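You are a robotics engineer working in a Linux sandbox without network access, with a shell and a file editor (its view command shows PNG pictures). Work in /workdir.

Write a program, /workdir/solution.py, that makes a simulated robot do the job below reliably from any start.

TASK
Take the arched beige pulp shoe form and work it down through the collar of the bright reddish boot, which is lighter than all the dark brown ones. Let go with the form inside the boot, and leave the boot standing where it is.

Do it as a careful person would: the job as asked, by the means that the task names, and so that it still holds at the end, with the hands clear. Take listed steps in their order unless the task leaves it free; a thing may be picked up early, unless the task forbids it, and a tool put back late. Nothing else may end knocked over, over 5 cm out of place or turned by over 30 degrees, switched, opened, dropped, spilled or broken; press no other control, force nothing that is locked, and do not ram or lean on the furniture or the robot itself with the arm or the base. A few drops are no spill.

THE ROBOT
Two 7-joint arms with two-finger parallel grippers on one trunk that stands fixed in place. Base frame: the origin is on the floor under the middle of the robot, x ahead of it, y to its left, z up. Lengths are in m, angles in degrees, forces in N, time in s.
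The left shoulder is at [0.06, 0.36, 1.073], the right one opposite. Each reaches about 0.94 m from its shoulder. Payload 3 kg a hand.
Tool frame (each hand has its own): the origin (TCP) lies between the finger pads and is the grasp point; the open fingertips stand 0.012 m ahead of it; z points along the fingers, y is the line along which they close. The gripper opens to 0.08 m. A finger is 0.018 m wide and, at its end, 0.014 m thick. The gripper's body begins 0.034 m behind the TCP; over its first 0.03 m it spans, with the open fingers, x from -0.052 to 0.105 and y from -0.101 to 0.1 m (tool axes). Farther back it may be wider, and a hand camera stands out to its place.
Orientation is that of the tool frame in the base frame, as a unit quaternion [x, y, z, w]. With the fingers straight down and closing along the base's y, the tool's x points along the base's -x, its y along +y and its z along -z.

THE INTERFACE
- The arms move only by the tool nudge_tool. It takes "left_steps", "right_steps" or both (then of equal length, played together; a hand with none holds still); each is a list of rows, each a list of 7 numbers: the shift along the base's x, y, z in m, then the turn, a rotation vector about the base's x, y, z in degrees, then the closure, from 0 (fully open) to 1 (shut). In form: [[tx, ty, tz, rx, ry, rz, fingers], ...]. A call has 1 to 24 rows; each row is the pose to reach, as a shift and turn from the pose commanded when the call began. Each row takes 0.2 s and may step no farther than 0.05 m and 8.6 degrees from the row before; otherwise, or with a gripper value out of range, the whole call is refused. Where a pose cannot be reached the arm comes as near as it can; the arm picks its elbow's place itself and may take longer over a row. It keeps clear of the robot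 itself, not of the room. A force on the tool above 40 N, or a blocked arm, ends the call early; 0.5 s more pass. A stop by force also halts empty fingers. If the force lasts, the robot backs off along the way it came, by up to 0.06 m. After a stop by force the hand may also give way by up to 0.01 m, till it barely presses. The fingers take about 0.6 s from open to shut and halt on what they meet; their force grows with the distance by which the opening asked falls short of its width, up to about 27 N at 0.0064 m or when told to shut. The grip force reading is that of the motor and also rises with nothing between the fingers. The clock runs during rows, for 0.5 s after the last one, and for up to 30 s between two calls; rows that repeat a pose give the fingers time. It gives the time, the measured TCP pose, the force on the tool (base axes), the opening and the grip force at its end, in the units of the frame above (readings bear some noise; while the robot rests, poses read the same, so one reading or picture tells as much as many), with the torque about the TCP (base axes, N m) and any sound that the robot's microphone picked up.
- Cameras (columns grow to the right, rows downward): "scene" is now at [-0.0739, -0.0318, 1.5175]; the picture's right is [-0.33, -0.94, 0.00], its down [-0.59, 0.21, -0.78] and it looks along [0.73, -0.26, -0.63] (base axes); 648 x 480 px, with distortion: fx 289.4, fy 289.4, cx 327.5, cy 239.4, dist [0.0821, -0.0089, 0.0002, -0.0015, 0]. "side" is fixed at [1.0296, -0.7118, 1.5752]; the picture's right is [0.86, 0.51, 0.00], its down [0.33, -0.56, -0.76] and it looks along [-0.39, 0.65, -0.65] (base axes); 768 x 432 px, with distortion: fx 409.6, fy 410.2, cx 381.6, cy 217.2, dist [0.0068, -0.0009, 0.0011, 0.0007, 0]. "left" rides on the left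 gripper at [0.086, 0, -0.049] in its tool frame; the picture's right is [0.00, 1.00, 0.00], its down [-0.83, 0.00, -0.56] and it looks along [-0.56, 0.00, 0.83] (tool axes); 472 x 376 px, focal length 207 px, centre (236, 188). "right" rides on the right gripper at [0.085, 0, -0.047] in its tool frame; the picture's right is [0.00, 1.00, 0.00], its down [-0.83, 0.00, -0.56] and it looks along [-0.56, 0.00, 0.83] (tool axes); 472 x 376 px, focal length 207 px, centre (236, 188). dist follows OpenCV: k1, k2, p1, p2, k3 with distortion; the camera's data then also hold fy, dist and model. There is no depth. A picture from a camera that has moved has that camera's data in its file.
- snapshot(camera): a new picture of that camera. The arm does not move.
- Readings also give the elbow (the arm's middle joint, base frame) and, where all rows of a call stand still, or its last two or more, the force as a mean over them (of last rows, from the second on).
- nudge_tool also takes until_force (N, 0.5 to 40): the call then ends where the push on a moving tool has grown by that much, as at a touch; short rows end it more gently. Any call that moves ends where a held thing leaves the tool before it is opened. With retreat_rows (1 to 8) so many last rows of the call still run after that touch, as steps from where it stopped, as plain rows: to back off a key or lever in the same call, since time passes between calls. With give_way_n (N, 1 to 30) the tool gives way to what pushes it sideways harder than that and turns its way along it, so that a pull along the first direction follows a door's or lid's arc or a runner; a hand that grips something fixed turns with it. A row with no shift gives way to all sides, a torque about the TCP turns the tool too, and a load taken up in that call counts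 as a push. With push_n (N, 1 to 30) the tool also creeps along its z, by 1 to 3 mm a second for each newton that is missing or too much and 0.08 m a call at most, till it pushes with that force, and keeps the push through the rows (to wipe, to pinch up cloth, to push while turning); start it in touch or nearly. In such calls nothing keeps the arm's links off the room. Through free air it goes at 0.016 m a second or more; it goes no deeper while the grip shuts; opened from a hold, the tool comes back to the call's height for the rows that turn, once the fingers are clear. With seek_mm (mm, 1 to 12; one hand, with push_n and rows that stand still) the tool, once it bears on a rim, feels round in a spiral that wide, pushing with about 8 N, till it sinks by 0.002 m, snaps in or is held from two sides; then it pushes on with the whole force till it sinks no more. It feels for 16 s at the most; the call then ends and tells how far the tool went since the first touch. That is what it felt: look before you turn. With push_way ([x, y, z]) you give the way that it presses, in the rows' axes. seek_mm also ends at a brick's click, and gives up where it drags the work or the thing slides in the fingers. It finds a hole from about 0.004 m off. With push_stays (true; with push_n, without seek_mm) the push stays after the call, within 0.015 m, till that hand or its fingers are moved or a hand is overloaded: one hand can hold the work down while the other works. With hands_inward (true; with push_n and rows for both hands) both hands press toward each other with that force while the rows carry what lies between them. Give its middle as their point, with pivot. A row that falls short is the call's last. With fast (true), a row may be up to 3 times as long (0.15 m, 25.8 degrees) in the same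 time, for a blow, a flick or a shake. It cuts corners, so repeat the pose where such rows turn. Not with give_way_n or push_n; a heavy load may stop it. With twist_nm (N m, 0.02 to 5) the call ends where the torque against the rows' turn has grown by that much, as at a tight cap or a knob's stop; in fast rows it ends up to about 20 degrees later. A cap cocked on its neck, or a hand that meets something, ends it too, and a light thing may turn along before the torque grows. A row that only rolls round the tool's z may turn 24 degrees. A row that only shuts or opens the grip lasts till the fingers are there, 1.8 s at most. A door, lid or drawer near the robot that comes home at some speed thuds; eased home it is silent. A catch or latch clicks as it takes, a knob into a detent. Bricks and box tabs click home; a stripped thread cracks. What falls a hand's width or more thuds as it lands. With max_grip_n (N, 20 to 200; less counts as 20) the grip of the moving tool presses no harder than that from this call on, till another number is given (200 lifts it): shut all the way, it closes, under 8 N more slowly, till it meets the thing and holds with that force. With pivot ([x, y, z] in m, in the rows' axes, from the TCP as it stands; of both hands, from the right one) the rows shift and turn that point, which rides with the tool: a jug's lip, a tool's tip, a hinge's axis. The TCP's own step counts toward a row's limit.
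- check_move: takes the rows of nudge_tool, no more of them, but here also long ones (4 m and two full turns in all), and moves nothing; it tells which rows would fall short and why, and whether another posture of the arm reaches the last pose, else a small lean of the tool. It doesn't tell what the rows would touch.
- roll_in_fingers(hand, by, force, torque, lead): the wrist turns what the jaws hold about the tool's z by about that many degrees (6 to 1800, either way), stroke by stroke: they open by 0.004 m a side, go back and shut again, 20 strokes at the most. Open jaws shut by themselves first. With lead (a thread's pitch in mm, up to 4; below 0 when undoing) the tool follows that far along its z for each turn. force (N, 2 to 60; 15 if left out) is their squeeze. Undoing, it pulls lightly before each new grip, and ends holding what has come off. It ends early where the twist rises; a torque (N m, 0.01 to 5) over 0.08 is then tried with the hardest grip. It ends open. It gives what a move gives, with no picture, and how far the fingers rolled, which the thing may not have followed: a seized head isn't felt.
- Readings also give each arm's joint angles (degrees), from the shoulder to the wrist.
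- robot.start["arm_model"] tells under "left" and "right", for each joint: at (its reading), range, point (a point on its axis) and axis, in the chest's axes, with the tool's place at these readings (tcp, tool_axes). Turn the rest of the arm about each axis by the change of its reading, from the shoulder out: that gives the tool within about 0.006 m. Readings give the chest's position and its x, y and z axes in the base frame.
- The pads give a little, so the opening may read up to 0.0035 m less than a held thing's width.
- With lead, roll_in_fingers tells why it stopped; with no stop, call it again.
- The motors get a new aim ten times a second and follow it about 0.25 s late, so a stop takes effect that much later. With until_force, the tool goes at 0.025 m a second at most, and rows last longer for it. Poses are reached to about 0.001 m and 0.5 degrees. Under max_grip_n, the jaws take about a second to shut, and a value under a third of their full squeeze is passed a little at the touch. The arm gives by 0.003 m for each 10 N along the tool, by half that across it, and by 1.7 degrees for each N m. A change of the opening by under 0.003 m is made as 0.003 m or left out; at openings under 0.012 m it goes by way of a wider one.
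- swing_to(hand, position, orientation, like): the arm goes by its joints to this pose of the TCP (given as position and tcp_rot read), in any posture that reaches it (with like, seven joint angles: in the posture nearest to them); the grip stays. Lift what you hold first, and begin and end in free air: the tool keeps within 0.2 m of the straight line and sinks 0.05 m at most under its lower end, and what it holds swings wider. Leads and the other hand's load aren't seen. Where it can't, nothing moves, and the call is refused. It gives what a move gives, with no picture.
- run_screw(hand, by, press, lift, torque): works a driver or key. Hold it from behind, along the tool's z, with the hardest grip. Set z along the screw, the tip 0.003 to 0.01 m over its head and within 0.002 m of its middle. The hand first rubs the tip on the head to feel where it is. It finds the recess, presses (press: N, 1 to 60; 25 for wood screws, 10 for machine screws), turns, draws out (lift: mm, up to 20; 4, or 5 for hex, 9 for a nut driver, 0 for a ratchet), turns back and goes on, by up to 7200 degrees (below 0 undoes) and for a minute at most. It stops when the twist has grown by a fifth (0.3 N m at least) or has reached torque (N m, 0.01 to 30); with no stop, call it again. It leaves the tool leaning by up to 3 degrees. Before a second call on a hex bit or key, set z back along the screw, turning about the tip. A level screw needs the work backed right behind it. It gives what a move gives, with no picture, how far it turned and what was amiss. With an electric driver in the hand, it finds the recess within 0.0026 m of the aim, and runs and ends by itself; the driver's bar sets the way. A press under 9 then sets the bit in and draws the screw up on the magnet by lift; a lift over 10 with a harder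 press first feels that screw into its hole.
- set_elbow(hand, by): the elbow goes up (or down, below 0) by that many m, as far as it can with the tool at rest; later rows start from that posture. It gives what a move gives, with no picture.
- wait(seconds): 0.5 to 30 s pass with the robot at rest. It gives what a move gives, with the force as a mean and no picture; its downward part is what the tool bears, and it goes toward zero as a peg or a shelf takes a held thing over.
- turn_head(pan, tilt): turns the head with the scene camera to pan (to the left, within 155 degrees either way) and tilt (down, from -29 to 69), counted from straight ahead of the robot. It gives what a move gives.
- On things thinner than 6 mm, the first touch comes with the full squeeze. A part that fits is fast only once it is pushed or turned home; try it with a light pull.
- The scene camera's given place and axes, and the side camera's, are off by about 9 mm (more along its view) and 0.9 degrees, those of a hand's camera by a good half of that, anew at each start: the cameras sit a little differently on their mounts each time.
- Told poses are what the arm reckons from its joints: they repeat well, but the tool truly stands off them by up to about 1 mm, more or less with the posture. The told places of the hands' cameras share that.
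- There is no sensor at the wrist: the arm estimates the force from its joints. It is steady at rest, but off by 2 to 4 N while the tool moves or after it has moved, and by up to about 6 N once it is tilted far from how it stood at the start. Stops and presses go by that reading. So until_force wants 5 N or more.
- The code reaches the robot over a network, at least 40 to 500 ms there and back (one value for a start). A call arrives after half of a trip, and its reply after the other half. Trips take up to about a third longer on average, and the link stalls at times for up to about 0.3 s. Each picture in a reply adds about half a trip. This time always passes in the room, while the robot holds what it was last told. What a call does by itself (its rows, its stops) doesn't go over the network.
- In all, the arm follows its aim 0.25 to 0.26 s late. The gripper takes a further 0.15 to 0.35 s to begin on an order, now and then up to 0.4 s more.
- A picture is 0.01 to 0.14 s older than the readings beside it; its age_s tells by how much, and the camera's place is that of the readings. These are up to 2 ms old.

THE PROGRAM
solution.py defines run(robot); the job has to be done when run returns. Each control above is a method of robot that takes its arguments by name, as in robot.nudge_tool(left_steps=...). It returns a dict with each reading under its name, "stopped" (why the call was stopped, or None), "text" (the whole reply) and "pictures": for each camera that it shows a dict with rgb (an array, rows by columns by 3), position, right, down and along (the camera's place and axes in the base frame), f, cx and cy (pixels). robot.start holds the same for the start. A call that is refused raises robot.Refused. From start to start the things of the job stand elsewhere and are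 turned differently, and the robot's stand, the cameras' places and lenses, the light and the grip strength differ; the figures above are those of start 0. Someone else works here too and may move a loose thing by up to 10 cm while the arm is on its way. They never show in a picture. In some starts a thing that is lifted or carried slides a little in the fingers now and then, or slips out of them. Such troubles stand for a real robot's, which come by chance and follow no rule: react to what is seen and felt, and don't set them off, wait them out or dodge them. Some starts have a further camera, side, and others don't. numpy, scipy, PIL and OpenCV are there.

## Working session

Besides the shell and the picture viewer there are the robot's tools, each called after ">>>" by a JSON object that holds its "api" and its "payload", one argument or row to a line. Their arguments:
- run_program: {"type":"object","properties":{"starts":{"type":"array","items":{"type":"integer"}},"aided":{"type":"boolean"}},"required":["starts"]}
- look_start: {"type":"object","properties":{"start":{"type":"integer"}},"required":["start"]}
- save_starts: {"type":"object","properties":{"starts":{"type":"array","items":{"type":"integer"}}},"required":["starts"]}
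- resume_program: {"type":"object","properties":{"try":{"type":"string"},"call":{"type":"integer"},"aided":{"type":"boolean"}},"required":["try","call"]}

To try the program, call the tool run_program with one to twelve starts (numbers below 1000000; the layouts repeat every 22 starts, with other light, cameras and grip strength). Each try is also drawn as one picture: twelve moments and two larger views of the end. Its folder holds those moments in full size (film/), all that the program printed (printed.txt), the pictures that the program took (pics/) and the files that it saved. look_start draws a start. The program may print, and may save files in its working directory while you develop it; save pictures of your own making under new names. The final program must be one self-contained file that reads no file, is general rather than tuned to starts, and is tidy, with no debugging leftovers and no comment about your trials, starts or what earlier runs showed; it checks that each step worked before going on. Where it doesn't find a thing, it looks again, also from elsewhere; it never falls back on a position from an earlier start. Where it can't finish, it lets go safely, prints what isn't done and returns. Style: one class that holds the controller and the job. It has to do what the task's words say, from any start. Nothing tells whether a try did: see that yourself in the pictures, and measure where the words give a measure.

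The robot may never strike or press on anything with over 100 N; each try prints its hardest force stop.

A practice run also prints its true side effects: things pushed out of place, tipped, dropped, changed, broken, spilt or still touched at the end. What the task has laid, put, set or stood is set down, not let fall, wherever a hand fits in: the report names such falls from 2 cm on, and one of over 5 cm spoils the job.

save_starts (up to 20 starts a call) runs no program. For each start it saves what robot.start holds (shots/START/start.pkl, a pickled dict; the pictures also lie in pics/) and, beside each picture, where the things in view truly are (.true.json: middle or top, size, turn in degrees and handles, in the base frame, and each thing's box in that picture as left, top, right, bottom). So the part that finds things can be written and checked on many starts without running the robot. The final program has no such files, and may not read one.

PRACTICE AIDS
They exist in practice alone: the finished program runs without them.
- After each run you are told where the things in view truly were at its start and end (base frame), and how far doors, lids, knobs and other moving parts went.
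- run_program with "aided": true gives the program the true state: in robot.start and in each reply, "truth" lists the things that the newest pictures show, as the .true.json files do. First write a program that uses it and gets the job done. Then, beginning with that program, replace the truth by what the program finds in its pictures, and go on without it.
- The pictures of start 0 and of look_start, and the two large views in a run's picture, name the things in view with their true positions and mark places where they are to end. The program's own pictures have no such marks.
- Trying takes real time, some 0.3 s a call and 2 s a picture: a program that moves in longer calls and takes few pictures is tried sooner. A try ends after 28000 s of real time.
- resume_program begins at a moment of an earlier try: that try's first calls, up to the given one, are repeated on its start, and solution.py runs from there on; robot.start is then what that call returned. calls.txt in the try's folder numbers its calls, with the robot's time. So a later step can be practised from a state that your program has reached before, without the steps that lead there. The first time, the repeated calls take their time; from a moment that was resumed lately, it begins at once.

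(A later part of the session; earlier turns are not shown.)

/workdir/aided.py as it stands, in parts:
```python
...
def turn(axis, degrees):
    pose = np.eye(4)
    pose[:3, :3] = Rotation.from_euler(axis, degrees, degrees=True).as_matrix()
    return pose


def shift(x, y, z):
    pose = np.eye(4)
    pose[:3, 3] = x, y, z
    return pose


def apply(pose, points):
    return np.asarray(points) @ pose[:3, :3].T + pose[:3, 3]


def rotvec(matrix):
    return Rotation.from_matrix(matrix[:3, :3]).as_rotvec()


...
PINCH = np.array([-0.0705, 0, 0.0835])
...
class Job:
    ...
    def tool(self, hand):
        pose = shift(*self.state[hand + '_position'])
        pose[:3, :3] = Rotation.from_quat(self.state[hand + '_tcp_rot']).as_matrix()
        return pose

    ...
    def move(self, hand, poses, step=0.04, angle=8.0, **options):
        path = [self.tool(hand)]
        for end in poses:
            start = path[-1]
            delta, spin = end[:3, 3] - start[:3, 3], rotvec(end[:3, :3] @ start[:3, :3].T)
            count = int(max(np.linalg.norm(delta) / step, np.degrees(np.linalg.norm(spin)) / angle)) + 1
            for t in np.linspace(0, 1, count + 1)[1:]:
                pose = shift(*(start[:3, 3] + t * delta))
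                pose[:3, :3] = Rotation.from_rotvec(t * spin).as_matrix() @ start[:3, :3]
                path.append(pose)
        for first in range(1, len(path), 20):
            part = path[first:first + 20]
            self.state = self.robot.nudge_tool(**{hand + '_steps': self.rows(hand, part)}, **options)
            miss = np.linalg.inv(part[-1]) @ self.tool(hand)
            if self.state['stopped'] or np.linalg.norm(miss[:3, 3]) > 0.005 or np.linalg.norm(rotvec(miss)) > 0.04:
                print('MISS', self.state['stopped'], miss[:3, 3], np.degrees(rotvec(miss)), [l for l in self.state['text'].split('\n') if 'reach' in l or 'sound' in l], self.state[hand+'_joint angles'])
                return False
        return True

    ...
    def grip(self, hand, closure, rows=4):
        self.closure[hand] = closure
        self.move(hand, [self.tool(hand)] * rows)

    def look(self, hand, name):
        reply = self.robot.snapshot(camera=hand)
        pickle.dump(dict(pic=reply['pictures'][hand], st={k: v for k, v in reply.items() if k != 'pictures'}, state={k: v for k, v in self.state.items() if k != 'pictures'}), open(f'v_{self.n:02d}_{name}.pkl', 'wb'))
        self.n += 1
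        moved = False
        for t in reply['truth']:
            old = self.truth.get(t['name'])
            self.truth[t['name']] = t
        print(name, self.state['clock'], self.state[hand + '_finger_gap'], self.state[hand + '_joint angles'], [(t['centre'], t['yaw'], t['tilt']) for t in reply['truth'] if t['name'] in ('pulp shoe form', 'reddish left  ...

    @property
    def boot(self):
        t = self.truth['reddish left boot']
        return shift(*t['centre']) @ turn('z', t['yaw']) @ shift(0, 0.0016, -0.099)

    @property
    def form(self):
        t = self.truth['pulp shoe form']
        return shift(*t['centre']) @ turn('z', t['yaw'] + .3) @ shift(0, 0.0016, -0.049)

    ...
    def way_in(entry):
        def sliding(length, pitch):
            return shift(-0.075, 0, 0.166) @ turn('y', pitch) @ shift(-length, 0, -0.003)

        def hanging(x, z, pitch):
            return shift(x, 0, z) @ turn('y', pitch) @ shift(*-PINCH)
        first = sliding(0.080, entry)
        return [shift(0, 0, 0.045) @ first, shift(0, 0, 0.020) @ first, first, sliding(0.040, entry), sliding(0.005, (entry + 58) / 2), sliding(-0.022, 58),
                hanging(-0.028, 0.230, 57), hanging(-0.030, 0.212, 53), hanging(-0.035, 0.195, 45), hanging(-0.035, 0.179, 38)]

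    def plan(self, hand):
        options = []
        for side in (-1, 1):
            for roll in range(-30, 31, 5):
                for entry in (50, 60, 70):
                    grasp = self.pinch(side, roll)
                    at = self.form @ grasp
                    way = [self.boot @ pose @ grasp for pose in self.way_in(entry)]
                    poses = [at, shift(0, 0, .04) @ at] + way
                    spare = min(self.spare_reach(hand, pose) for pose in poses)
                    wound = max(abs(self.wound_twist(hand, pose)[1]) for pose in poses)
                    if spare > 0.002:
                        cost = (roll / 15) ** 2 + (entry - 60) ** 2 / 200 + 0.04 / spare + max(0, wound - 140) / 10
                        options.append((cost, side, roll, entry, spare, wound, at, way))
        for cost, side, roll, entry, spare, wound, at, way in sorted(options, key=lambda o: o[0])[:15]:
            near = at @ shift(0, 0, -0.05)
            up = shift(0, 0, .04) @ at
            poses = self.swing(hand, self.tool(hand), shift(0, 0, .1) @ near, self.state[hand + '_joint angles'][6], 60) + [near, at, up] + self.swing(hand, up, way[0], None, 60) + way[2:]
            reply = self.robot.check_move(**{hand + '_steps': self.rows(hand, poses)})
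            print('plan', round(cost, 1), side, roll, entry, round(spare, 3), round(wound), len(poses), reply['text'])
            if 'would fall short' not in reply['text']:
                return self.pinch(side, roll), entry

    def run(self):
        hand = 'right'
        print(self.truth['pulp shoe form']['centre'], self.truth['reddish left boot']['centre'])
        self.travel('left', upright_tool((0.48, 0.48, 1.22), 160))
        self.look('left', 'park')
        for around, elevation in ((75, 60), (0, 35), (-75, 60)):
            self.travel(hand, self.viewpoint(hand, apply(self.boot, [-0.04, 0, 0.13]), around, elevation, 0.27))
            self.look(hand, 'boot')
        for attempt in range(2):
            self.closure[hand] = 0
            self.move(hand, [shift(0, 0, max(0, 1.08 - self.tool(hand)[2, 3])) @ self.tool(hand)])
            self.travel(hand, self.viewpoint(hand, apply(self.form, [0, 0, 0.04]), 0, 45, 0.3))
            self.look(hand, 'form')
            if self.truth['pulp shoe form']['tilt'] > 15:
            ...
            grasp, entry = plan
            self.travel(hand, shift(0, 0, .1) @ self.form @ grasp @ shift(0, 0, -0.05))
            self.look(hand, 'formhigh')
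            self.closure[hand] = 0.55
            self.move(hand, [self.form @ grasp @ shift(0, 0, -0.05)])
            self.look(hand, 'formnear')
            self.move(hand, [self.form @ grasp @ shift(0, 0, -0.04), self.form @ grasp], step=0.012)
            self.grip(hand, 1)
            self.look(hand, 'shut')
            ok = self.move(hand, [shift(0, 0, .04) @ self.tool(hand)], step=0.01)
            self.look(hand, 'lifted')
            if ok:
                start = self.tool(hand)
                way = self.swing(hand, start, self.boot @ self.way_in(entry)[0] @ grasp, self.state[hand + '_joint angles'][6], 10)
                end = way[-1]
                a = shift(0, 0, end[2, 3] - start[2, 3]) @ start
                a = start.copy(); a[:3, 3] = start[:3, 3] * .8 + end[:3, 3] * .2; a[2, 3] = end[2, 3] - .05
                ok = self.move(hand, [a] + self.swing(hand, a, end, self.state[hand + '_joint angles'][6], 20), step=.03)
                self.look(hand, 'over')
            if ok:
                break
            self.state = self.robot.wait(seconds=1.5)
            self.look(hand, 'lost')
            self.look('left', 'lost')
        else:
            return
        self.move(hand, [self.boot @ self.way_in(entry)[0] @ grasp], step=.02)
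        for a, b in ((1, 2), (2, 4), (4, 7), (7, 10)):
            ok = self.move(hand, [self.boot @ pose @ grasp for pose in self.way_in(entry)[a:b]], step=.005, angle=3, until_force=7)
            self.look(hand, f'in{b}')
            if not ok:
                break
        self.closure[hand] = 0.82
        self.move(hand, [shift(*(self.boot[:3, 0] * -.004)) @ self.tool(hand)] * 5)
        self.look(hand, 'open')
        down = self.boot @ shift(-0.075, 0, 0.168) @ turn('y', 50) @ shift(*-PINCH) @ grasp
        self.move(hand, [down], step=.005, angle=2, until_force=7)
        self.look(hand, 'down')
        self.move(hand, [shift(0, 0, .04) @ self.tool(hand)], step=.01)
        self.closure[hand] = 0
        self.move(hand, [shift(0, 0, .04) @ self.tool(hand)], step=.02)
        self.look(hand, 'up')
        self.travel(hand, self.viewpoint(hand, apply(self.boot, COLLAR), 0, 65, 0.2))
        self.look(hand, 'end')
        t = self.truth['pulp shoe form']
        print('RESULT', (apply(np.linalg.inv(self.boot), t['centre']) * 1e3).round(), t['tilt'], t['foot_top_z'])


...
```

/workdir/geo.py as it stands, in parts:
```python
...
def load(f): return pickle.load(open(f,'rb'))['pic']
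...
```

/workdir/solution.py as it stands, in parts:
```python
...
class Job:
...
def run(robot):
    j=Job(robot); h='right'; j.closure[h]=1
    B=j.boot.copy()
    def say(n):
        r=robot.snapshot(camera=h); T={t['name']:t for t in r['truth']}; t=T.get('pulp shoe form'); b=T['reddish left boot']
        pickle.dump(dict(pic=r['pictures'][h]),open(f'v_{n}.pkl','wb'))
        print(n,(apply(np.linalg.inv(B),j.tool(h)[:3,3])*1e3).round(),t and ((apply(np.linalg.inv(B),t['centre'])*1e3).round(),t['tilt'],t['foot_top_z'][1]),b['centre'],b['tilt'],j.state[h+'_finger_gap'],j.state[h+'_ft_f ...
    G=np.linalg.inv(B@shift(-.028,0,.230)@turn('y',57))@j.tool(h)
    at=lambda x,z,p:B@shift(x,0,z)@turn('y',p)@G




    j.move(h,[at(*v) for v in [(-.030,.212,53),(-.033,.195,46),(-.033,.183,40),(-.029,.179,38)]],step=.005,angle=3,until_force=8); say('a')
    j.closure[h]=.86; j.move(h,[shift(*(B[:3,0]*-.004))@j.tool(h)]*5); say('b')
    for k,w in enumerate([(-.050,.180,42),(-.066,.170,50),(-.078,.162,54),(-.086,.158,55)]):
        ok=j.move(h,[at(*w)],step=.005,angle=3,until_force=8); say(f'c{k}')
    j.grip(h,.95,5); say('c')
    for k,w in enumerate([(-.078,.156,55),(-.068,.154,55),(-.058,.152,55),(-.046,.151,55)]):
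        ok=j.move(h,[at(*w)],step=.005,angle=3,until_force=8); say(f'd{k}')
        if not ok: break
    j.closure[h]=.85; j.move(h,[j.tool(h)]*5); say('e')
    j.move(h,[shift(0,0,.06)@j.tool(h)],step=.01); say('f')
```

```bash
cd /workdir; python3 - <<'E'
s=open('aided.py').read()
s=s.replace("hanging(-0.035, 0.195, 45), hanging(-0.035, 0.179, 38)]","hanging(-0.033, 0.195, 46), hanging(-0.033, 0.183, 40), hanging(-0.029, 0.179, 38)]")
s=s.replace("(7, 10)):","(7, 11)):")
a=s.index("        self.closure[hand] = 0.82"); b=s.index("        self.move(hand, [shift(0, 0, .04) @ self.tool(hand)], step=.01)\n        self.closure[hand] = 0")
s=s[:a]+'''        B = self.boot
        at = lambda x, z, p: B @ shift(x, 0, z) @ turn('y', p) @ shift(*-PINCH) @ grasp
        self.closure[hand] = 0.85
        self.move(hand, [shift(*(B[:3, 0] * -.004)) @ self.tool(hand)] * 5)
        self.move(hand, [at(*w) for w in ((-.048, .174, 45), (-.062, .165, 52), (-.076, .158, 55), (-.080, .157, 55))], step=.005, angle=3, until_force=9)
        self.look(hand, 'laid')
        self.grip(hand, .93, 5)
        self.move(hand, [at(*w) for w in ((-.066, .1545, 55), (-.050, .152, 55))], step=.005, angle=3, until_force=9)
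        self.look(hand, 'slid')
        self.grip(hand, .85, 4)
'''+s[b:]
a=s.index("        moved = False"); b=s.index("    @property\n    def boot")
s=s[:a]+'''        for t in reply['truth']:
            old = self.truth.get(t['name'])
            if old and np.linalg.norm(np.subtract(old['centre'], t['centre'])) > .006 and (t['name'] != 'pulp shoe form' or name in ('park', 'boot', 'form', 'formhigh', 'formnear', 'shut', 'lost')):
                print('MOVED', name, t['name'], old['centre'], t['centre'], t['yaw'], t['tilt'])
            self.truth[t['name']] = t
        t = self.truth['pulp shoe form']
        if name in ('lifted', 'over', 'in7'):
            print(name, (apply(np.linalg.inv(self.tool(hand)), t['centre']) * 1e3).round(), self.state[hand + '_finger_gap'], end='; ')
        if name in ('in11', 'laid', 'slid'):
            print(name, (apply(np.linalg.inv(self.boot), t['centre']) * 1e3).round(), t['tilt'], end='; ')

'''+s[b:]
s=s.replace("print('plan', round(cost, 1), side, roll, entry, round(spare, 3), round(wound), len(poses), reply['text'])","print('plan', side, roll, entry, 'would fall short' not in reply['text'], end='; ')")
s=s.replace("        print(self.truth['pulp shoe form']['centre'], self.truth['reddish left boot']['centre'])\n","")
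s=s.replace("print('MISS', self.state['stopped'], miss[:3, 3], np.degrees(rotvec(miss)), [l for l in self.state['text'].split('\\n') if 'reach' in l or 'sound' in l], self.state[hand+'_joint angles'])","print('MISS', self.n, str(self.state['stopped'])[:90], (miss[:3, 3]*1e3).round(), np.degrees(rotvec(miss)).round(), self.state[hand+'_ft_force'])")
s=s.replace("for a, b in ((1, 2), (2, 4), (4, 7), (7, 11)):","for a, b in ((1, 4), (4, 7), (7, 11)):")
s=s.replace("        self.look(hand, 'up')\n","")
open('aided.py','w').write(s); open('solution.py','w').write(s)
E
grep -n "MISS" aided.py
```

```text
109:                print('MISS', self.n, str(self.state['stopped'])[:90], (miss[:3, 3]*1e3).round(), np.degrees(rotvec(miss)).round(), self.state[hand+'_ft_force'])
```

>>> {"api": "run_program", "payload": {
  "starts": [12,13,14,15,16,17,18,19,20,21,100,101],
  "aided": true
}}

```text
start 12: the program ran to its end; ended at 84 s after 43 calls; force stops 0; side effects: none; picture: runs/015_start12/film.png
truly, at the start (base frame, m): pulp shoe form middle [0.762, 0.086, 0.864], turned -2.0 degrees; reddish left boot middle [0.757, -0.293, 0.859], turned 114.0 degrees; crepe rubber block middle [0.609, 0.071, 0.827], turned -66.0 degrees
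truly, at the end (base frame, m): pulp shoe form middle [0.765, -0.313, 0.845], turned 118.0 degrees; reddish left boot middle [0.756, -0.29, 0.859], turned 117.0 degrees; dark right boot middle [1.075, -0.245, 0.853], turned -10.0 degrees; dark left boot middle [1.076, -0.139, 0.857], turned 1.0 degrees
plan -1 5 60 True; MOVED formnear dark left boot [1.076, -0.139, 0.857] [1.094, 0.075, 0.857] 11.0 0
MOVED shut dark right boot [1.075, -0.245, 0.853] [1.101, 0.193, 0.857] 6.0 0
MOVED shut dark left boot [1.094, 0.075, 0.857] [1.076, -0.139, 0.857] 1.0 0
MOVED lifted dark left boot [1.076, -0.139, 0.857] [1.094, 0.075, 0.857] 11.0 0
lifted [ -4. -24.  76.] 0.0025; over [ -4. -23.  76.] 0.0025; MOVED in4 dark right boot [1.101, 0.193, 0.857] [1.075, -0.245, 0.853] -10.0 0
MOVED in4 dark left boot [1.094, 0.075, 0.857] [1.076, -0.139, 0.857] 1.0 0
in7 [ -4. -24.  75.] 0.0025; in11 [  4.  -4. 106.] 36; laid [-26.  -2.  88.] 16; MISS 14 stopped in row 4 (right hand): the force on the tool changed by as much as was asked; the  [ 1. 26. -4.] [ 0. -0.  0.] [2.0, -0.4, 0.5]
slid [-24.   0.  89.] 17; RESULT [-25.   1.  85.] 13 [0.778, 0.911]

start 13: the program ran to its end; ended at 78 s after 42 calls; force stops 0; side effects: none; picture: runs/015_start13/film.png
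truly, at the start (base frame, m): pulp shoe form middle [0.762, 0.186, 0.864], turned -2.0 degrees; reddish left boot middle [0.736, -0.249, 0.859], turned 158.0 degrees; crepe rubber block middle [0.609, 0.171, 0.827], turned -66.0 degrees; wrapping sheet middle [0.71, 0.283, 0.816], its own corners [[0.578, 0.51, 0.818], [0.536, 0.105, 0.817], [0.834, 0.064, 0.818], [0.877, 0.469, 0.816]], 100% lying open
truly, at the end (base frame, m): pulp shoe form middle [0.752, -0.256, 0.836], turned 159.0 degrees; reddish left boot middle [0.736, -0.249, 0.859], turned 158.0 degrees; dark right boot middle [1.075, -0.145, 0.853], turned -10.0 degrees
plan -1 5 60 True; MOVED shut dark right boot [1.075, -0.145, 0.853] [1.101, 0.293, 0.857] 6.0 0
MOVED shut dark left boot [1.094, 0.175, 0.857] [1.076, -0.039, 0.857] 1.0 0
MOVED lifted dark left boot [1.076, -0.039, 0.857] [1.094, 0.175, 0.857] 11.0 0
lifted [ -6. -25.  74.] 0.0026; over [ -6. -23.  73.] 0.0026; MOVED in4 dark right boot [1.101, 0.293, 0.857] [1.075, -0.145, 0.853] -10.0 0
MOVED in4 dark left boot [1.094, 0.175, 0.857] [1.076, -0.039, 0.857] 1.0 0
in7 [ -5. -23.  74.] 0.0026; in11 [  2.  -2. 109.] 36; laid [-26.  -1.  86.] 15; slid [-17.  -1.  76.] 5; RESULT [-17.  -1.  76.] 5 [0.779, 0.893]

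start 14: the program ran to its end; ended at 66 s after 42 calls; force stops 0; side effects: none; picture: runs/015_start14/film.png
truly, at the start (base frame, m): pulp shoe form middle [0.812, 0.136, 0.864], turned -2.0 degrees; reddish left boot middle [0.737, -0.23, 0.859], turned -173.0 degrees; crepe rubber block middle [0.659, 0.121, 0.827], turned -66.0 degrees; wrapping sheet middle [0.76, 0.233, 0.816], its own corners [[0.628, 0.46, 0.818], [0.586, 0.055, 0.817], [0.884, 0.014, 0.818], [0.927, 0.419, 0.816]], 100% lying open
truly, at the end (base frame, m): pulp shoe form middle [0.759, -0.229, 0.852], turned -173.0 degrees; reddish left boot middle [0.736, -0.231, 0.859], turned -173.0 degrees; crepe rubber block middle [0.659, 0.121, 0.827], turned -66.0 degrees; dark right boot middle [1.125, -0.195, 0.853], turned -10.0 degrees
plan -1 0 60 True; MOVED shut dark right boot [1.125, -0.195, 0.853] [1.151, 0.243, 0.857] 6.0 0
MOVED shut dark left boot [1.144, 0.125, 0.857] [1.126, -0.089, 0.857] 1.0 0
MOVED lifted dark left boot [1.126, -0.089, 0.857] [1.144, 0.125, 0.857] 11.0 0
lifted [  1. -24.  75.] 0.0026; over [  1. -24.  75.] 0.0026; MOVED in4 dark right boot [1.151, 0.243, 0.857] [1.125, -0.195, 0.853] -10.0 0
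MOVED in4 dark left boot [1.144, 0.125, 0.857] [1.126, -0.089, 0.857] 1.0 0
in7 [  2. -24.  75.] 0.0026; in11 [  5.  -0. 107.] 36; MOVED laid dark right boot [1.125, -0.195, 0.853] [1.175, 0.017, 0.857] 3.0 0
laid [-23.   0.  97.] 16; MISS 14 stopped in row 4 (right hand): the force on the tool changed by as much as was asked; the  [-1. 23. -4.] [1. 0. 0.] [-0.7, -0.2, 2.3]
MOVED slid dark right boot [1.175, 0.017, 0.857] [1.125, -0.195, 0.853] -10.0 0
MOVED slid dark right boot [1.125, -0.195, 0.853] [1.175, 0.017, 0.857] 3.0 0
slid [-23.  -1.  92.] 21; MOVED end dark right boot [1.175, 0.017, 0.857] [1.125, -0.195, 0.853] -10.0 0
RESULT [-23.  -1.  92.] 21 [0.778, 0.927]

start 15: the program ran to its end; ended at 72 s after 41 calls; force stops 0; side effects: none; picture: runs/015_start15/film.png
truly, at the start (base frame, m): pulp shoe form middle [0.812, 0.136, 0.864], turned -2.0 degrees; reddish left boot middle [0.741, -0.163, 0.859], turned -60.0 degrees; crepe rubber block middle [0.659, 0.122, 0.827], turned -66.0 degrees; wrapping sheet middle [0.76, 0.234, 0.816], its own corners [[0.628, 0.46, 0.818], [0.586, 0.055, 0.817], [0.884, 0.014, 0.818], [0.927, 0.419, 0.816]], 100% lying open
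truly, at the end (base frame, m): pulp shoe form middle [0.743, -0.17, 0.833], turned -63.0 degrees; reddish left boot middle [0.741, -0.163, 0.859], turned -60.0 degrees; crepe rubber block middle [0.659, 0.122, 0.827], turned -66.0 degrees; wrapping sheet middle [0.76, 0.234, 0.816], its own corners [[0.628, 0.46, 0.818], [0.586, 0.055, 0.817], [0.884, 0.014, 0.818], [0.927, 0.419, 0.816]], 100% lying open
plan -1 -5 60 True; MOVED shut dark left boot [1.144, 0.125, 0.857] [1.126, -0.089, 0.857] 1.0 0
MOVED shut dark right boot [1.151, 0.243, 0.857] [1.175, 0.018, 0.857] 3.0 0
MOVED lifted dark left boot [1.126, -0.089, 0.857] [1.144, 0.125, 0.857] 11.0 0
MOVED lifted dark right boot [1.175, 0.018, 0.857] [1.151, 0.243, 0.857] 6.0 0
lifted [  7. -25.  73.] 0.0026; over [  7. -24.  73.] 0.0027; MOVED in7 dark left boot [1.144, 0.125, 0.857] [1.126, -0.089, 0.857] 1.0 0
MOVED in7 dark right boot [1.151, 0.243, 0.857] [1.125, -0.195, 0.853] -10.0 0
in7 [  7. -24.  73.] 0.0026; in11 [  4.  -1. 108.] 36; laid [-25.  -0.  87.] 16; slid [12. -4. 83.] 11; RESULT [ 7. -3. 73.] 3 [0.779, 0.887]

start 16: the program ran to its end; ended at 61 s after 42 calls; force stops 0; side effects: none; picture: runs/015_start16/film.png
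truly, at the start (base frame, m): pulp shoe form middle [0.862, 0.136, 0.864], turned -2.0 degrees; reddish left boot middle [0.804, -0.303, 0.859], turned -92.0 degrees; crepe rubber block middle [0.709, 0.122, 0.827], turned -66.0 degrees
truly, at the end (base frame, m): pulp shoe form middle [0.804, -0.281, 0.837], turned -94.0 degrees; reddish left boot middle [0.803, -0.306, 0.859], turned -92.0 degrees; crepe rubber block middle [0.709, 0.122, 0.827], turned -66.0 degrees
plan -1 -10 60 True; MOVED shut dark left boot [1.194, 0.125, 0.857] [1.176, -0.089, 0.857] 1.0 0
MOVED lifted dark left boot [1.176, -0.089, 0.857] [1.194, 0.125, 0.857] 11.0 0
lifted [ 13. -23.  74.] 0.0026; over [ 14. -25.  73.] 0.0026; MOVED in4 dark right boot [1.201, 0.243, 0.857] [1.175, -0.195, 0.853] -10.0 0
MOVED in7 dark left boot [1.194, 0.125, 0.857] [1.176, -0.089, 0.857] 1.0 0
in7 [ 13. -24.  73.] 0.0026; in11 [  4.  -0. 107.] 36; laid [-24.   1.  86.] 15; MISS 14 stopped in row 4 (right hand): the force on the tool changed by as much as was asked; the  [-1. 25. -3.] [ 0. -0. -0.] [-0.6, 0.0, 3.3]
slid [-21.  -2.  88.] 16; RESULT [-25.  -1.  77.] 6 [0.779, 0.895]

start 17: the program ran to its end; ended at 76 s after 41 calls; force stops 0; side effects: none; picture: runs/015_start17/film.png
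truly, at the start (base frame, m): pulp shoe form middle [0.812, 0.186, 0.864], turned -2.0 degrees; reddish left boot middle [0.737, -0.161, 0.859], turned 19.0 degrees; crepe rubber block middle [0.659, 0.171, 0.827], turned -66.0 degrees; wrapping sheet middle [0.76, 0.283, 0.816], its own corners [[0.628, 0.51, 0.818], [0.586, 0.105, 0.817], [0.884, 0.064, 0.818], [0.927, 0.469, 0.816]], 100% lying open
truly, at the end (base frame, m): pulp shoe form middle [0.744, -0.159, 0.833], turned 16.0 degrees; reddish left boot middle [0.737, -0.161, 0.859], turned 19.0 degrees; crepe rubber block middle [0.659, 0.171, 0.827], turned -66.0 degrees
plan -1 -5 60 True; MOVED shut dark left boot [1.144, 0.175, 0.857] [1.126, -0.039, 0.857] 1.0 0
MOVED shut dark right boot [1.151, 0.293, 0.857] [1.175, 0.067, 0.857] 3.0 0
MOVED lifted dark left boot [1.126, -0.039, 0.857] [1.144, 0.175, 0.857] 11.0 0
MOVED lifted dark right boot [1.175, 0.067, 0.857] [1.151, 0.293, 0.857] 6.0 0
lifted [  7. -24.  74.] 0.0025; over [  8. -24.  74.] 0.0025; MOVED in7 dark right boot [1.151, 0.293, 0.857] [1.125, -0.145, 0.853] -10.0 0
in7 [  8. -24.  73.] 0.0025; MOVED in11 dark left boot [1.144, 0.175, 0.857] [1.126, -0.039, 0.857] 1.0 0
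in11 [  3.  -1. 109.] 36; laid [-24.   1.  86.] 15; slid [12. -3. 83.] 11; RESULT [ 7. -2. 73.] 3 [0.779, 0.887]

start 18: the program ran to its end; ended at 85 s after 43 calls; force stops 0; side effects: none; picture: runs/015_start18/film.png
truly, at the start (base frame, m): pulp shoe form middle [0.812, 0.136, 0.864], turned -2.0 degrees; reddish left boot middle [0.765, -0.251, 0.859], turned 64.0 degrees
truly, at the end (base frame, m): pulp shoe form middle [0.76, -0.265, 0.848], turned 64.0 degrees; reddish left boot middle [0.771, -0.241, 0.859], turned 65.0 degrees
plan -1 0 60 True; MOVED shut dark left boot [1.144, 0.125, 0.857] [1.126, -0.089, 0.857] 1.0 0
MOVED lifted dark left boot [1.126, -0.089, 0.857] [1.144, 0.125, 0.857] 11.0 0
lifted [  2. -24.  75.] 0.0026; over [  2. -24.  76.] 0.0026; MOVED in7 dark right boot [1.151, 0.243, 0.857] [1.125, -0.195, 0.853] -10.0 0
in7 [  2. -24.  76.] 0.0026; MOVED in11 dark left boot [1.144, 0.125, 0.857] [1.126, -0.089, 0.857] 1.0 0
in11 [  4.  -1. 107.] 36; laid [-25.  -0.  87.] 16; MISS 14 stopped in row 5 (right hand): the force on the tool changed by as much as was asked; the  [ 2. 21. -4.] [1. 0. 0.] [0.6, 3.2, 1.2]
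MOVED slid reddish left boot [0.765, -0.252, 0.859] [0.771, -0.241, 0.859] 65.0 0
slid [-26.  -2.  88.] 17; RESULT [-26.  -2.  88.] 17 [0.778, 0.919]

start 19: the program ran to its end; ended at 68 s after 41 calls; force stops 0; side effects: none; picture: runs/015_start19/film.png
truly, at the start (base frame, m): pulp shoe form middle [0.762, 0.186, 0.864], turned -2.0 degrees; reddish left boot middle [0.689, -0.234, 0.859], turned -18.0 degrees; crepe rubber block middle [0.609, 0.171, 0.827], turned -66.0 degrees; wrapping sheet middle [0.71, 0.283, 0.816], its own corners [[0.578, 0.51, 0.818], [0.536, 0.105, 0.817], [0.834, 0.064, 0.818], [0.877, 0.469, 0.816]], 100% lying open; tied sheet bundle middle [0.707, 0.317, 0.787], turned -96.0 degrees
truly, at the end (base frame, m): pulp shoe form middle [0.672, -0.228, 0.836], turned -16.0 degrees; reddish left boot middle [0.688, -0.234, 0.859], turned -17.0 degrees; crepe rubber block middle [0.609, 0.171, 0.827], turned -66.0 degrees
plan -1 0 60 True; MOVED shut dark left boot [1.094, 0.175, 0.857] [1.076, -0.039, 0.857] 1.0 0
MOVED lifted dark left boot [1.076, -0.039, 0.857] [1.094, 0.175, 0.857] 11.0 0
lifted [  2. -25.  75.] 0.0025; over [  3. -25.  75.] 0.0025; in7 [  2. -24.  75.] 0.0025; MOVED in11 dark right boot [1.101, 0.293, 0.857] [1.075, -0.145, 0.853] -10.0 0
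in11 [  4.  -2. 109.] 36; laid [-24.  -2.  86.] 15; slid [-17.  -1.  76.] 5; RESULT [-17.  -1.  76.] 5 [0.779, 0.893]

start 20: the program ran to its end; ended at 63 s after 43 calls; force stops 0; side effects: none; picture: runs/015_start20/film.png
truly, at the start (base frame, m): pulp shoe form middle [0.812, 0.136, 0.864], turned -2.0 degrees; reddish left boot middle [0.695, -0.28, 0.859], turned 97.0 degrees; crepe rubber block middle [0.659, 0.121, 0.827], turned -66.0 degrees
truly, at the end (base frame, m): pulp shoe form middle [0.698, -0.328, 0.855], turned 98.0 degrees; reddish left boot middle [0.698, -0.305, 0.859], turned 97.0 degrees
plan -1 0 60 True; MOVED shut dark left boot [1.144, 0.125, 0.857] [1.126, -0.089, 0.857] 1.0 0
MOVED shut dark right boot [1.151, 0.243, 0.857] [1.175, 0.017, 0.857] 3.0 0
MOVED lifted dark left boot [1.126, -0.089, 0.857] [1.144, 0.125, 0.857] 11.0 0
MOVED lifted dark right boot [1.175, 0.017, 0.857] [1.151, 0.243, 0.857] 6.0 0
lifted [  2. -24.  74.] 0.0028; over [ -0. -23.  74.] 0.0028; in7 [  1. -23.  74.] 0.0028; in11 [  3.  -1. 108.] 36; MISS 13 stopped in row 13 (right hand): the force on the tool changed by as much as was asked; the [ 1. -6. -4.] [0. 0. 0.] [1.0, 2.9, 2.4]
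laid [-23.   0.  94.] 22; MISS 14 stopped in row 3 (right hand): the force on the tool changed by as much as was asked; the  [-0. 25. -4.] [1. 0. 0.] [-0.4, 1.8, 0.4]
slid [-22.   0.  94.] 23; MISS 15 stopped in row 3 (right hand): the held thing left the tool; the commanded pose is now the [-0. -4. 23.] [ 0. -0.  0.] [-1.0, 0.9, -2.1]
MOVED end reddish left boot [0.695, -0.284, 0.859] [0.698, -0.305, 0.859] 97.0 0
RESULT [-23.   1.  95.] 24 [0.778, 0.932]

start 21: the program ran to its end; ended at 77 s after 42 calls; force stops 0; side effects: none; picture: runs/015_start21/film.png
truly, at the start (base frame, m): pulp shoe form middle [0.762, 0.086, 0.864], turned -2.0 degrees; reddish left boot middle [0.746, -0.191, 0.859], turned -131.0 degrees; crepe rubber block middle [0.609, 0.071, 0.827], turned -66.0 degrees; wrapping sheet middle [0.71, 0.183, 0.816], its own corners [[0.578, 0.41, 0.818], [0.536, 0.005, 0.817], [0.834, -0.036, 0.818], [0.877, 0.369, 0.816]], 100% lying open; tied sheet bundle middle [0.707, 0.217, 0.787], turned -96.0 degrees
truly, at the end (base frame, m): pulp shoe form middle [0.759, -0.178, 0.836], turned -130.0 degrees; reddish left boot middle [0.745, -0.192, 0.859], turned -131.0 degrees; crepe rubber block middle [0.609, 0.071, 0.827], turned -66.0 degrees; dark left boot middle [1.076, -0.139, 0.857], turned 1.0 degrees; wrapping sheet middle [0.71, 0.183, 0.816], its own corners [[0.578, 0.41, 0.818], [0.536, 0.005, 0.817], [0.834, -0.036, 0.818], [0.877, 0.369, 0.816]], 100% lying open; dark right boot middle [1.075, -0.245, 0.853], turned -10.0 degrees
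plan -1 -5 60 True; MOVED formnear dark left boot [1.076, -0.139, 0.857] [1.094, 0.075, 0.857] 11.0 0
MOVED shut dark right boot [1.075, -0.245, 0.853] [1.101, 0.193, 0.857] 6.0 0
MOVED shut dark left boot [1.094, 0.075, 0.857] [1.076, -0.139, 0.857] 1.0 0
MOVED lifted dark left boot [1.076, -0.139, 0.857] [1.094, 0.075, 0.857] 11.0 0
lifted [  8. -25.  74.] 0.0027; MOVED over dark left boot [1.094, 0.075, 0.857] [1.076, -0.139, 0.857] 1.0 0
over [  9. -24.  74.] 0.0027; MOVED in4 dark right boot [1.101, 0.193, 0.857] [1.075, -0.245, 0.853] -10.0 0
MOVED in4 dark right boot [1.075, -0.245, 0.853] [1.125, -0.033, 0.857] 3.0 0
MOVED in7 dark right boot [1.125, -0.033, 0.857] [1.075, -0.245, 0.853] -10.0 0
MOVED in7 dark right boot [1.075, -0.245, 0.853] [1.125, -0.033, 0.857] 3.0 0
MOVED in7 dark left boot [1.076, -0.139, 0.857] [1.094, 0.075, 0.857] 11.0 0
in7 [  9. -24.  74.] 0.0027; MOVED in11 dark left boot [1.094, 0.075, 0.857] [1.076, -0.139, 0.857] 1.0 0
MOVED in11 dark right boot [1.125, -0.033, 0.857] [1.075, -0.245, 0.853] -10.0 0
MOVED in11 dark right boot [1.075, -0.245, 0.853] [1.125, -0.033, 0.857] 3.0 0
MOVED in11 dark left boot [1.076, -0.139, 0.857] [1.094, 0.075, 0.857] 11.0 0
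in11 [  4.  -2. 107.] 36; MOVED laid dark left boot [1.094, 0.075, 0.857] [1.076, -0.139, 0.857] 1.0 0
MOVED laid dark right boot [1.125, -0.033, 0.857] [1.075, -0.245, 0.853] -10.0 0
MOVED laid dark right boot [1.075, -0.245, 0.853] [1.125, -0.033, 0.857] 3.0 0
MOVED laid dark left boot [1.076, -0.139, 0.857] [1.094, 0.075, 0.857] 11.0 0
laid [-26.  -0.  86.] 15; MOVED slid dark left boot [1.094, 0.075, 0.857] [1.076, -0.139, 0.857] 1.0 0
MOVED slid dark right boot [1.125, -0.033, 0.857] [1.075, -0.245, 0.853] -10.0 0
MOVED slid dark right boot [1.075, -0.245, 0.853] [1.125, -0.033, 0.857] 3.0 0
MOVED slid dark left boot [1.076, -0.139, 0.857] [1.094, 0.075, 0.857] 11.0 0
slid [-20.  -0.  76.] 5; MOVED end dark left boot [1.094, 0.075, 0.857] [1.076, -0.139, 0.857] 1.0 0
MOVED end dark right boot [1.125, -0.033, 0.857] [1.075, -0.245, 0.853] -10.0 0
RESULT [-20.  -0.  76.] 5 [0.779, 0.893]

start 100: the program ran to its end; ended at 70 s after 43 calls; force stops 0; side effects: none; picture: runs/015_start100/film.png
truly, at the start (base frame, m): pulp shoe form middle [0.762, 0.086, 0.864], turned -2.0 degrees; reddish left boot middle [0.757, -0.293, 0.859], turned 114.0 degrees; crepe rubber block middle [0.609, 0.071, 0.827], turned -66.0 degrees; wrapping sheet middle [0.71, 0.183, 0.816], its own corners [[0.578, 0.41, 0.818], [0.536, 0.005, 0.817], [0.834, -0.036, 0.818], [0.877, 0.369, 0.816]], 100% lying open; tied sheet bundle middle [0.707, 0.217, 0.787], turned -96.0 degrees
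truly, at the end (base frame, m): pulp shoe form middle [0.767, -0.318, 0.847], turned 115.0 degrees; reddish left boot middle [0.758, -0.294, 0.859], turned 115.0 degrees; dark right boot middle [1.075, -0.245, 0.853], turned -10.0 degrees; dark left boot middle [1.076, -0.139, 0.857], turned 1.0 degrees
plan -1 5 60 True; MOVED formnear dark left boot [1.076, -0.139, 0.857] [1.094, 0.075, 0.857] 11.0 0
MOVED shut dark right boot [1.075, -0.245, 0.853] [1.101, 0.193, 0.857] 6.0 0
MOVED shut dark left boot [1.094, 0.075, 0.857] [1.076, -0.139, 0.857] 1.0 0
MOVED lifted dark left boot [1.076, -0.139, 0.857] [1.094, 0.075, 0.857] 11.0 0
lifted [ -4. -24.  74.] 0.0023; over [ -5. -23.  74.] 0.0023; MOVED in4 dark right boot [1.101, 0.193, 0.857] [1.075, -0.245, 0.853] -10.0 0
MOVED in4 dark left boot [1.094, 0.075, 0.857] [1.076, -0.139, 0.857] 1.0 0
in7 [ -4. -23.  74.] 0.0023; in11 [  3.  -1. 108.] 36; laid [-26.  -1.  88.] 17; MISS 14 stopped in row 3 (right hand): the force on the tool changed by as much as was asked; the  [ 0. 29. -5.] [1. 0. 0.] [0.1, -0.9, 2.8]
slid [-24.   1.  91.] 19; RESULT [-26.   0.  87.] 16 [0.778, 0.917]

start 101: the program ran to its end; ended at 65 s after 42 calls; force stops 0; side effects: none; picture: runs/015_start101/film.png
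truly, at the start (base frame, m): pulp shoe form middle [0.762, 0.186, 0.864], turned -2.0 degrees; reddish left boot middle [0.736, -0.249, 0.859], turned 158.0 degrees; crepe rubber block middle [0.609, 0.171, 0.827], turned -66.0 degrees; wrapping sheet middle [0.71, 0.283, 0.816], its own corners [[0.578, 0.51, 0.818], [0.536, 0.105, 0.817], [0.834, 0.064, 0.818], [0.877, 0.469, 0.816]], 100% lying open; tied sheet bundle middle [0.707, 0.317, 0.787], turned -96.0 degrees
truly, at the end (base frame, m): pulp shoe form middle [0.757, -0.261, 0.839], turned 161.0 degrees; reddish left boot middle [0.736, -0.249, 0.859], turned 158.0 degrees; dark right boot middle [1.075, -0.145, 0.853], turned -10.0 degrees; dark left boot middle [1.076, -0.039, 0.857], turned 1.0 degrees
plan -1 5 60 True; MOVED shut dark right boot [1.075, -0.145, 0.853] [1.101, 0.293, 0.857] 6.0 0
MOVED shut dark left boot [1.094, 0.175, 0.857] [1.076, -0.039, 0.857] 1.0 0
MOVED lifted dark left boot [1.076, -0.039, 0.857] [1.094, 0.175, 0.857] 11.0 0
lifted [ -5. -25.  74.] 0.0025; over [ -6. -24.  74.] 0.0025; MOVED in4 dark right boot [1.101, 0.293, 0.857] [1.075, -0.145, 0.853] -10.0 0
MOVED in4 dark left boot [1.094, 0.175, 0.857] [1.076, -0.039, 0.857] 1.0 0
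in7 [ -6. -23.  73.] 0.0025; in11 [  3.  -1. 109.] 37; laid [-26.  -1.  87.] 16; MISS 14 stopped in row 4 (right hand): the force on the tool changed by as much as was asked; the  [ 1. 23. -3.] [ 0.  0. -0.] [2.2, 1.1, 0.8]
slid [-18.   2.  89.] 17; RESULT [-24.   2.  79.] 8 [0.778, 0.9]
```

```bash
cd /workdir; cp runs/014_start0/solution.py exp.py; python3 - <<'E'
s=open('exp.py').read()
s=s[:s.index("    j.move(h,[at(*v) for v in [(-.030,.212,53)")]
s+='''
    for k,w in enumerate([[(-.030,.212,53),(-.033,.195,46),(-.033,.183,40),(-.030,.179,38)],[(-.030,.181,36.5)],[(-.030,.1835,35)],[(-.030,.186,33.5)],[(-.030,.189,32)]]):
        ok=j.move(h,[at(*v) for v in w],step=.005,angle=3,until_force=8); say(f'd{k}')
        if not ok: break
    j.closure[h]=.88; j.move(h,[shift(*(B[:3,0]*-.003))@j.tool(h)]*5); say('e')
    j.move(h,[shift(*(B[:3,0]*-.01))@shift(0,0,.005)@j.tool(h)],step=.005); say('f')
    j.move(h,[shift(0,0,.06)@j.tool(h)],step=.01); say('g')
'''
open('solution.py','w').write(s)
E
```

```text
(no output)
```

>>> {"api": "resume_program", "payload": {
  "try": "008_start0",
  "call": 31,
  "aided": true
}}

```text
start 0: the program ran to its end; ended at 74 s after 16 calls; force stops 0; side effects: none; picture: runs/016_start0/film.png
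truly, at the start (base frame, m): pulp shoe form middle [0.812, 0.086, 0.864], turned -2.0 degrees; reddish left boot middle [0.793, -0.279, 0.859], turned 129.0 degrees
truly, at the end (base frame, m): pulp shoe form middle [0.798, -0.285, 0.846], turned 128.0 degrees; reddish left boot middle [0.783, -0.265, 0.859], turned 129.0 degrees; dark right boot middle [1.125, -0.245, 0.853], turned -10.0 degrees; dark left boot middle [1.126, -0.139, 0.857], turned 1.0 degrees
d0 [-29.   0. 179.] (array([  4.,  -2., 109.]), 36, 0.955) [0.794, -0.279, 0.859] 0 0.0026 [-1.0, -0.9, -0.2]
d1 [-30.   1. 180.] (array([  4.,  -1., 110.]), 35, 0.955) [0.794, -0.279, 0.859] 0 0.0026 [-1.7, -1.1, -1.3]
d2 [-29.   1. 183.] (array([  7.,  -1., 114.]), 34, 0.959) [0.791, -0.275, 0.859] 0 0.0026 [1.2, -1.5, -2.2]
d3 [-30.   0. 186.] (array([  8.,  -1., 117.]), 33, 0.961) [0.788, -0.271, 0.859] 0 0.0026 [0.4, -0.9, -2.0]
d4 [-29.   1. 188.] (array([ 11.,  -0., 120.]), 31, 0.963) [0.783, -0.265, 0.859] 0 0.0027 [0.0, -1.7, -3.5]
e [-31.   1. 189.] (array([ 10.,  -1., 100.]), 31, 0.942) [0.783, -0.265, 0.859] 0 0.0093 [-0.4, -0.6, -0.4]
f [-41.   0. 194.] (array([-7., -1., 86.]), 14, 0.913) [0.783, -0.265, 0.859] 0 0.0093 [-1.8, 0.5, -0.4]
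g [-41.   0. 254.] (array([-7., -1., 86.]), 14, 0.913) [0.783, -0.265, 0.859] 0 0.0093 [-0.4, -0.8, -1.4]
```

```bash
cd /workdir; python3 - <<'E'
s=open('exp.py').read()
s=s[:s.index("    j.move(h,[at(*v) for v in [(-.030,.212,53)")]
s=s.replace("j.state[h+'_finger_gap'],j.state[h+'_ft_force'])","j.state[h+'_finger_gap'],t and round((apply(np.linalg.inv(shift(*b['centre'])@turn('z',b['yaw'])),t['centre'])[0]*1e3+77.5*np.cos(np.radians(t['tilt']))-40.6*np.sin(np.radians(t['tilt'])))))")
s+='''
    o=dict(step=.005,angle=3,until_force=8)
    j.move(h,[at(*v) for v in [(-.030,.212,53),(-.033,.195,46),(-.033,.183,40),(-.030,.179,38)]],**o); say('a')
    j.closure[h]=.87; j.move(h,[at(-.034,.179,38)]*5); say('b')
    j.move(h,[at(-.036,.184,36)],**o)
    j.grip(h,1,5); say('c')
    j.move(h,[at(-.034,.1855,35.5),at(-.031,.185,35)],**o); say('d')
    j.move(h,[at(-.028,.184,35)],**o); say('d')
    j.closure[h]=.84; j.move(h,[at(-.033,.184,35)]*5); say('e')
    j.move(h,[at(*v) for v in [(-.046,.175,44),(-.060,.164,52),(-.072,.158,55),(-.084,.158,55)]],**o); say('f')
    j.move(h,[shift(0,0,.06)@j.tool(h)],step=.01); say('g')
'''
open('solution.py','w').write(s)
E
for s in 14 18 20; do grep -n -m40 "" runs/015_start$s/calls.txt | sed -n 26,34p | cut -d: -f2 | tr '\n' ';'; echo; done
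```

```text
26 40.5 s nudge_tool;27 40.6 s snapshot;28 44.9 s nudge_tool;29 45.0 s snapshot;30 48.2 s nudge_tool;31 48.3 s snapshot;32 50.0 s nudge_tool;33 53.7 s nudge_tool;34 53.8 s snapshot;
26 49.8 s nudge_tool;27 50.2 s snapshot;28 55.0 s nudge_tool;29 55.5 s snapshot;30 59.4 s nudge_tool;31 59.8 s snapshot;32 62.0 s nudge_tool;33 65.6 s nudge_tool;34 66.1 s snapshot;
26 36.0 s nudge_tool;27 36.0 s snapshot;28 40.2 s nudge_tool;29 40.3 s snapshot;30 43.5 s nudge_tool;31 43.5 s snapshot;32 45.1 s nudge_tool;33 48.5 s nudge_tool;34 48.6 s snapshot;
```

>>> {"api": "resume_program", "payload": {
  "try": "008_start0",
  "call": 31,
  "aided": true
}}

```text
start 0: the program ran to its end; ended at 80 s after 17 calls; force stops 0; side effects: none; picture: runs/017_start0/film.png
truly, at the start (base frame, m): pulp shoe form middle [0.812, 0.086, 0.864], turned -2.0 degrees; reddish left boot middle [0.793, -0.279, 0.859], turned 129.0 degrees
truly, at the end (base frame, m): pulp shoe form middle [0.808, -0.297, 0.839], turned 129.0 degrees; reddish left boot middle [0.794, -0.278, 0.859], turned 129.0 degrees; dark right boot middle [1.125, -0.245, 0.853], turned -10.0 degrees; dark left boot middle [1.126, -0.139, 0.857], turned 1.0 degrees
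a [-29.   1. 179.] (array([  3.,  -1., 108.]), 36, 0.955) [0.794, -0.279, 0.859] 0 0.0026 42
b [-33.   1. 178.] (array([ -1.,  -2., 102.]), 35, 0.947) [0.794, -0.279, 0.859] 0 0.0106 39
c [-35.   1. 184.] (array([  2.,  -1., 104.]), 34, 0.949) [0.794, -0.279, 0.859] 0 0.0024 44
d [-30.   0. 185.] (array([  8.,  -1., 105.]), 34, 0.95) [0.794, -0.279, 0.859] 0 0.0024 49
d [-27.   0. 184.] (array([ 11.,  -1., 104.]), 33, 0.948) [0.794, -0.278, 0.859] 0 0.0024 53
e [-32.   1. 184.] (array([  5.,  -2., 101.]), 31, 0.944) [0.794, -0.278, 0.859] 0 0.0124 50
f [-83.   1. 157.] (array([-23.,  -1.,  79.]), 8, 0.9) [0.794, -0.278, 0.859] 0 0.0124 48
g [-83.   1. 217.] (array([-23.,  -1.,  79.]), 8, 0.9) [0.794, -0.278, 0.859] 0 0.0124 48
```

```bash
cd /workdir; python3 - <<'E'
import json
d=json.load(open('shots/0/pics/000_scene.true.json'))
print(d.keys())
for t in d['things'][:4]: print(t)
print([t['name'] for t in d['things']])
E
ls start0 start0/pics; cat start0/pics/000_scene.json | head -c 700
```

```text
dict_keys(['time_s', 'things'])
{'name': 'pulp shoe form', 'centre': [0.812, 0.086, 0.864], 'size': [0.155, 0.069, 0.1], 'yaw': -2.0, 'tilt': 3, 'foot_top_z': [0.81, 0.919], 'box': [201, 228, 225, 254]}
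{'name': 'reddish left boot', 'centre': [0.793, -0.279, 0.859], 'size': [0.269, 0.103, 0.197], 'yaw': 129.0, 'tilt': 0, 'foot_top_z': [0.76, 0.957], 'box': [288, 183, 336, 260]}
['pulp shoe form', 'reddish left boot']
start0:
pics

start0/pics:
000_left.json
000_left.png
000_right.json
000_right.png
000_scene.json
000_scene.png
000_side.json
000_side.png
{"position": [-0.0739, -0.0318, 1.5175], "right": [-0.3327, -0.943, 0.0], "down": [-0.5949, 0.2099, -0.7759], "along": [0.7317, -0.2581, -0.6308], "f": 289.4, "cx": 327.5, "cy": 239.4, "fy": 289.4, "dist": [0.0821, -0.0089, 0.0002, -0.0015, 0], "model": "radial", "age_s": 0.045}
```

```bash
cd /workdir; python3 - <<'E'
s=open('aided.py').read()
s=s.replace("hanging(-0.029, 0.179, 38)]","hanging(-0.030, 0.179, 38)]")
a=s.index("        self.closure[hand] = 0.85"); b=s.index("        self.move(hand, [shift(0, 0, .04) @ self.tool(hand)], step=.01)\n        self.closure[hand] = 0")
s=s[:a]+'''        o = dict(step=.005, angle=3, until_force=7)
        self.closure[hand] = .87
        self.move(hand, [at(-.034, .179, 38)] * 5)
        self.move(hand, [at(-.036, .184, 36)], **o)
        self.grip(hand, 1, 5)
        self.move(hand, [at(-.034, .1855, 35.5), at(-.031, .185, 35), at(-.028, .1835, 35)], **o)
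        self.look(hand, 'again')
        self.closure[hand] = .84
        self.move(hand, [at(-.033, .1835, 35)] * 5)
        self.move(hand, [at(*w) for w in ((-.046, .175, 44), (-.060, .164, 52), (-.070, .157, 55), (-.076, .155, 55))], **o)
        self.look(hand, 'laid')
        self.move(hand, [at(*w) for w in ((-.060, .153, 55), (-.044, .151, 55))], **o)
        self.look(hand, 'slid')
        self.closure[hand] = .8
        self.move(hand, [shift(*(B[:3, 0] * -.004)) @ self.tool(hand)] * 4)
'''+s[b:]
s=s.replace("if old and np","if t['name'] in ('pulp shoe form', 'reddish left boot') and old and np")
s=s.replace("('in11', 'laid', 'slid')","('again', 'laid', 'slid')").replace("('lifted', 'over', 'in7')","('over',)")
s=s.replace("for around, elevation in ((75, 60), (0, 35), (-75, 60)):","for around, elevation in ((0, 35),):")
s=s.replace("            self.look(hand, 'shut')\n","").replace("            self.look(hand, 'lifted')\n","").replace("            self.look(hand, f'in{b}')\n","")
s=s.replace("str(self.state['stopped'])[:90]","str(self.state['stopped'])[:17]")
open('aided.py','w').write(s); open('solution.py','w').write(s)
E
```

```text
(no output)
```

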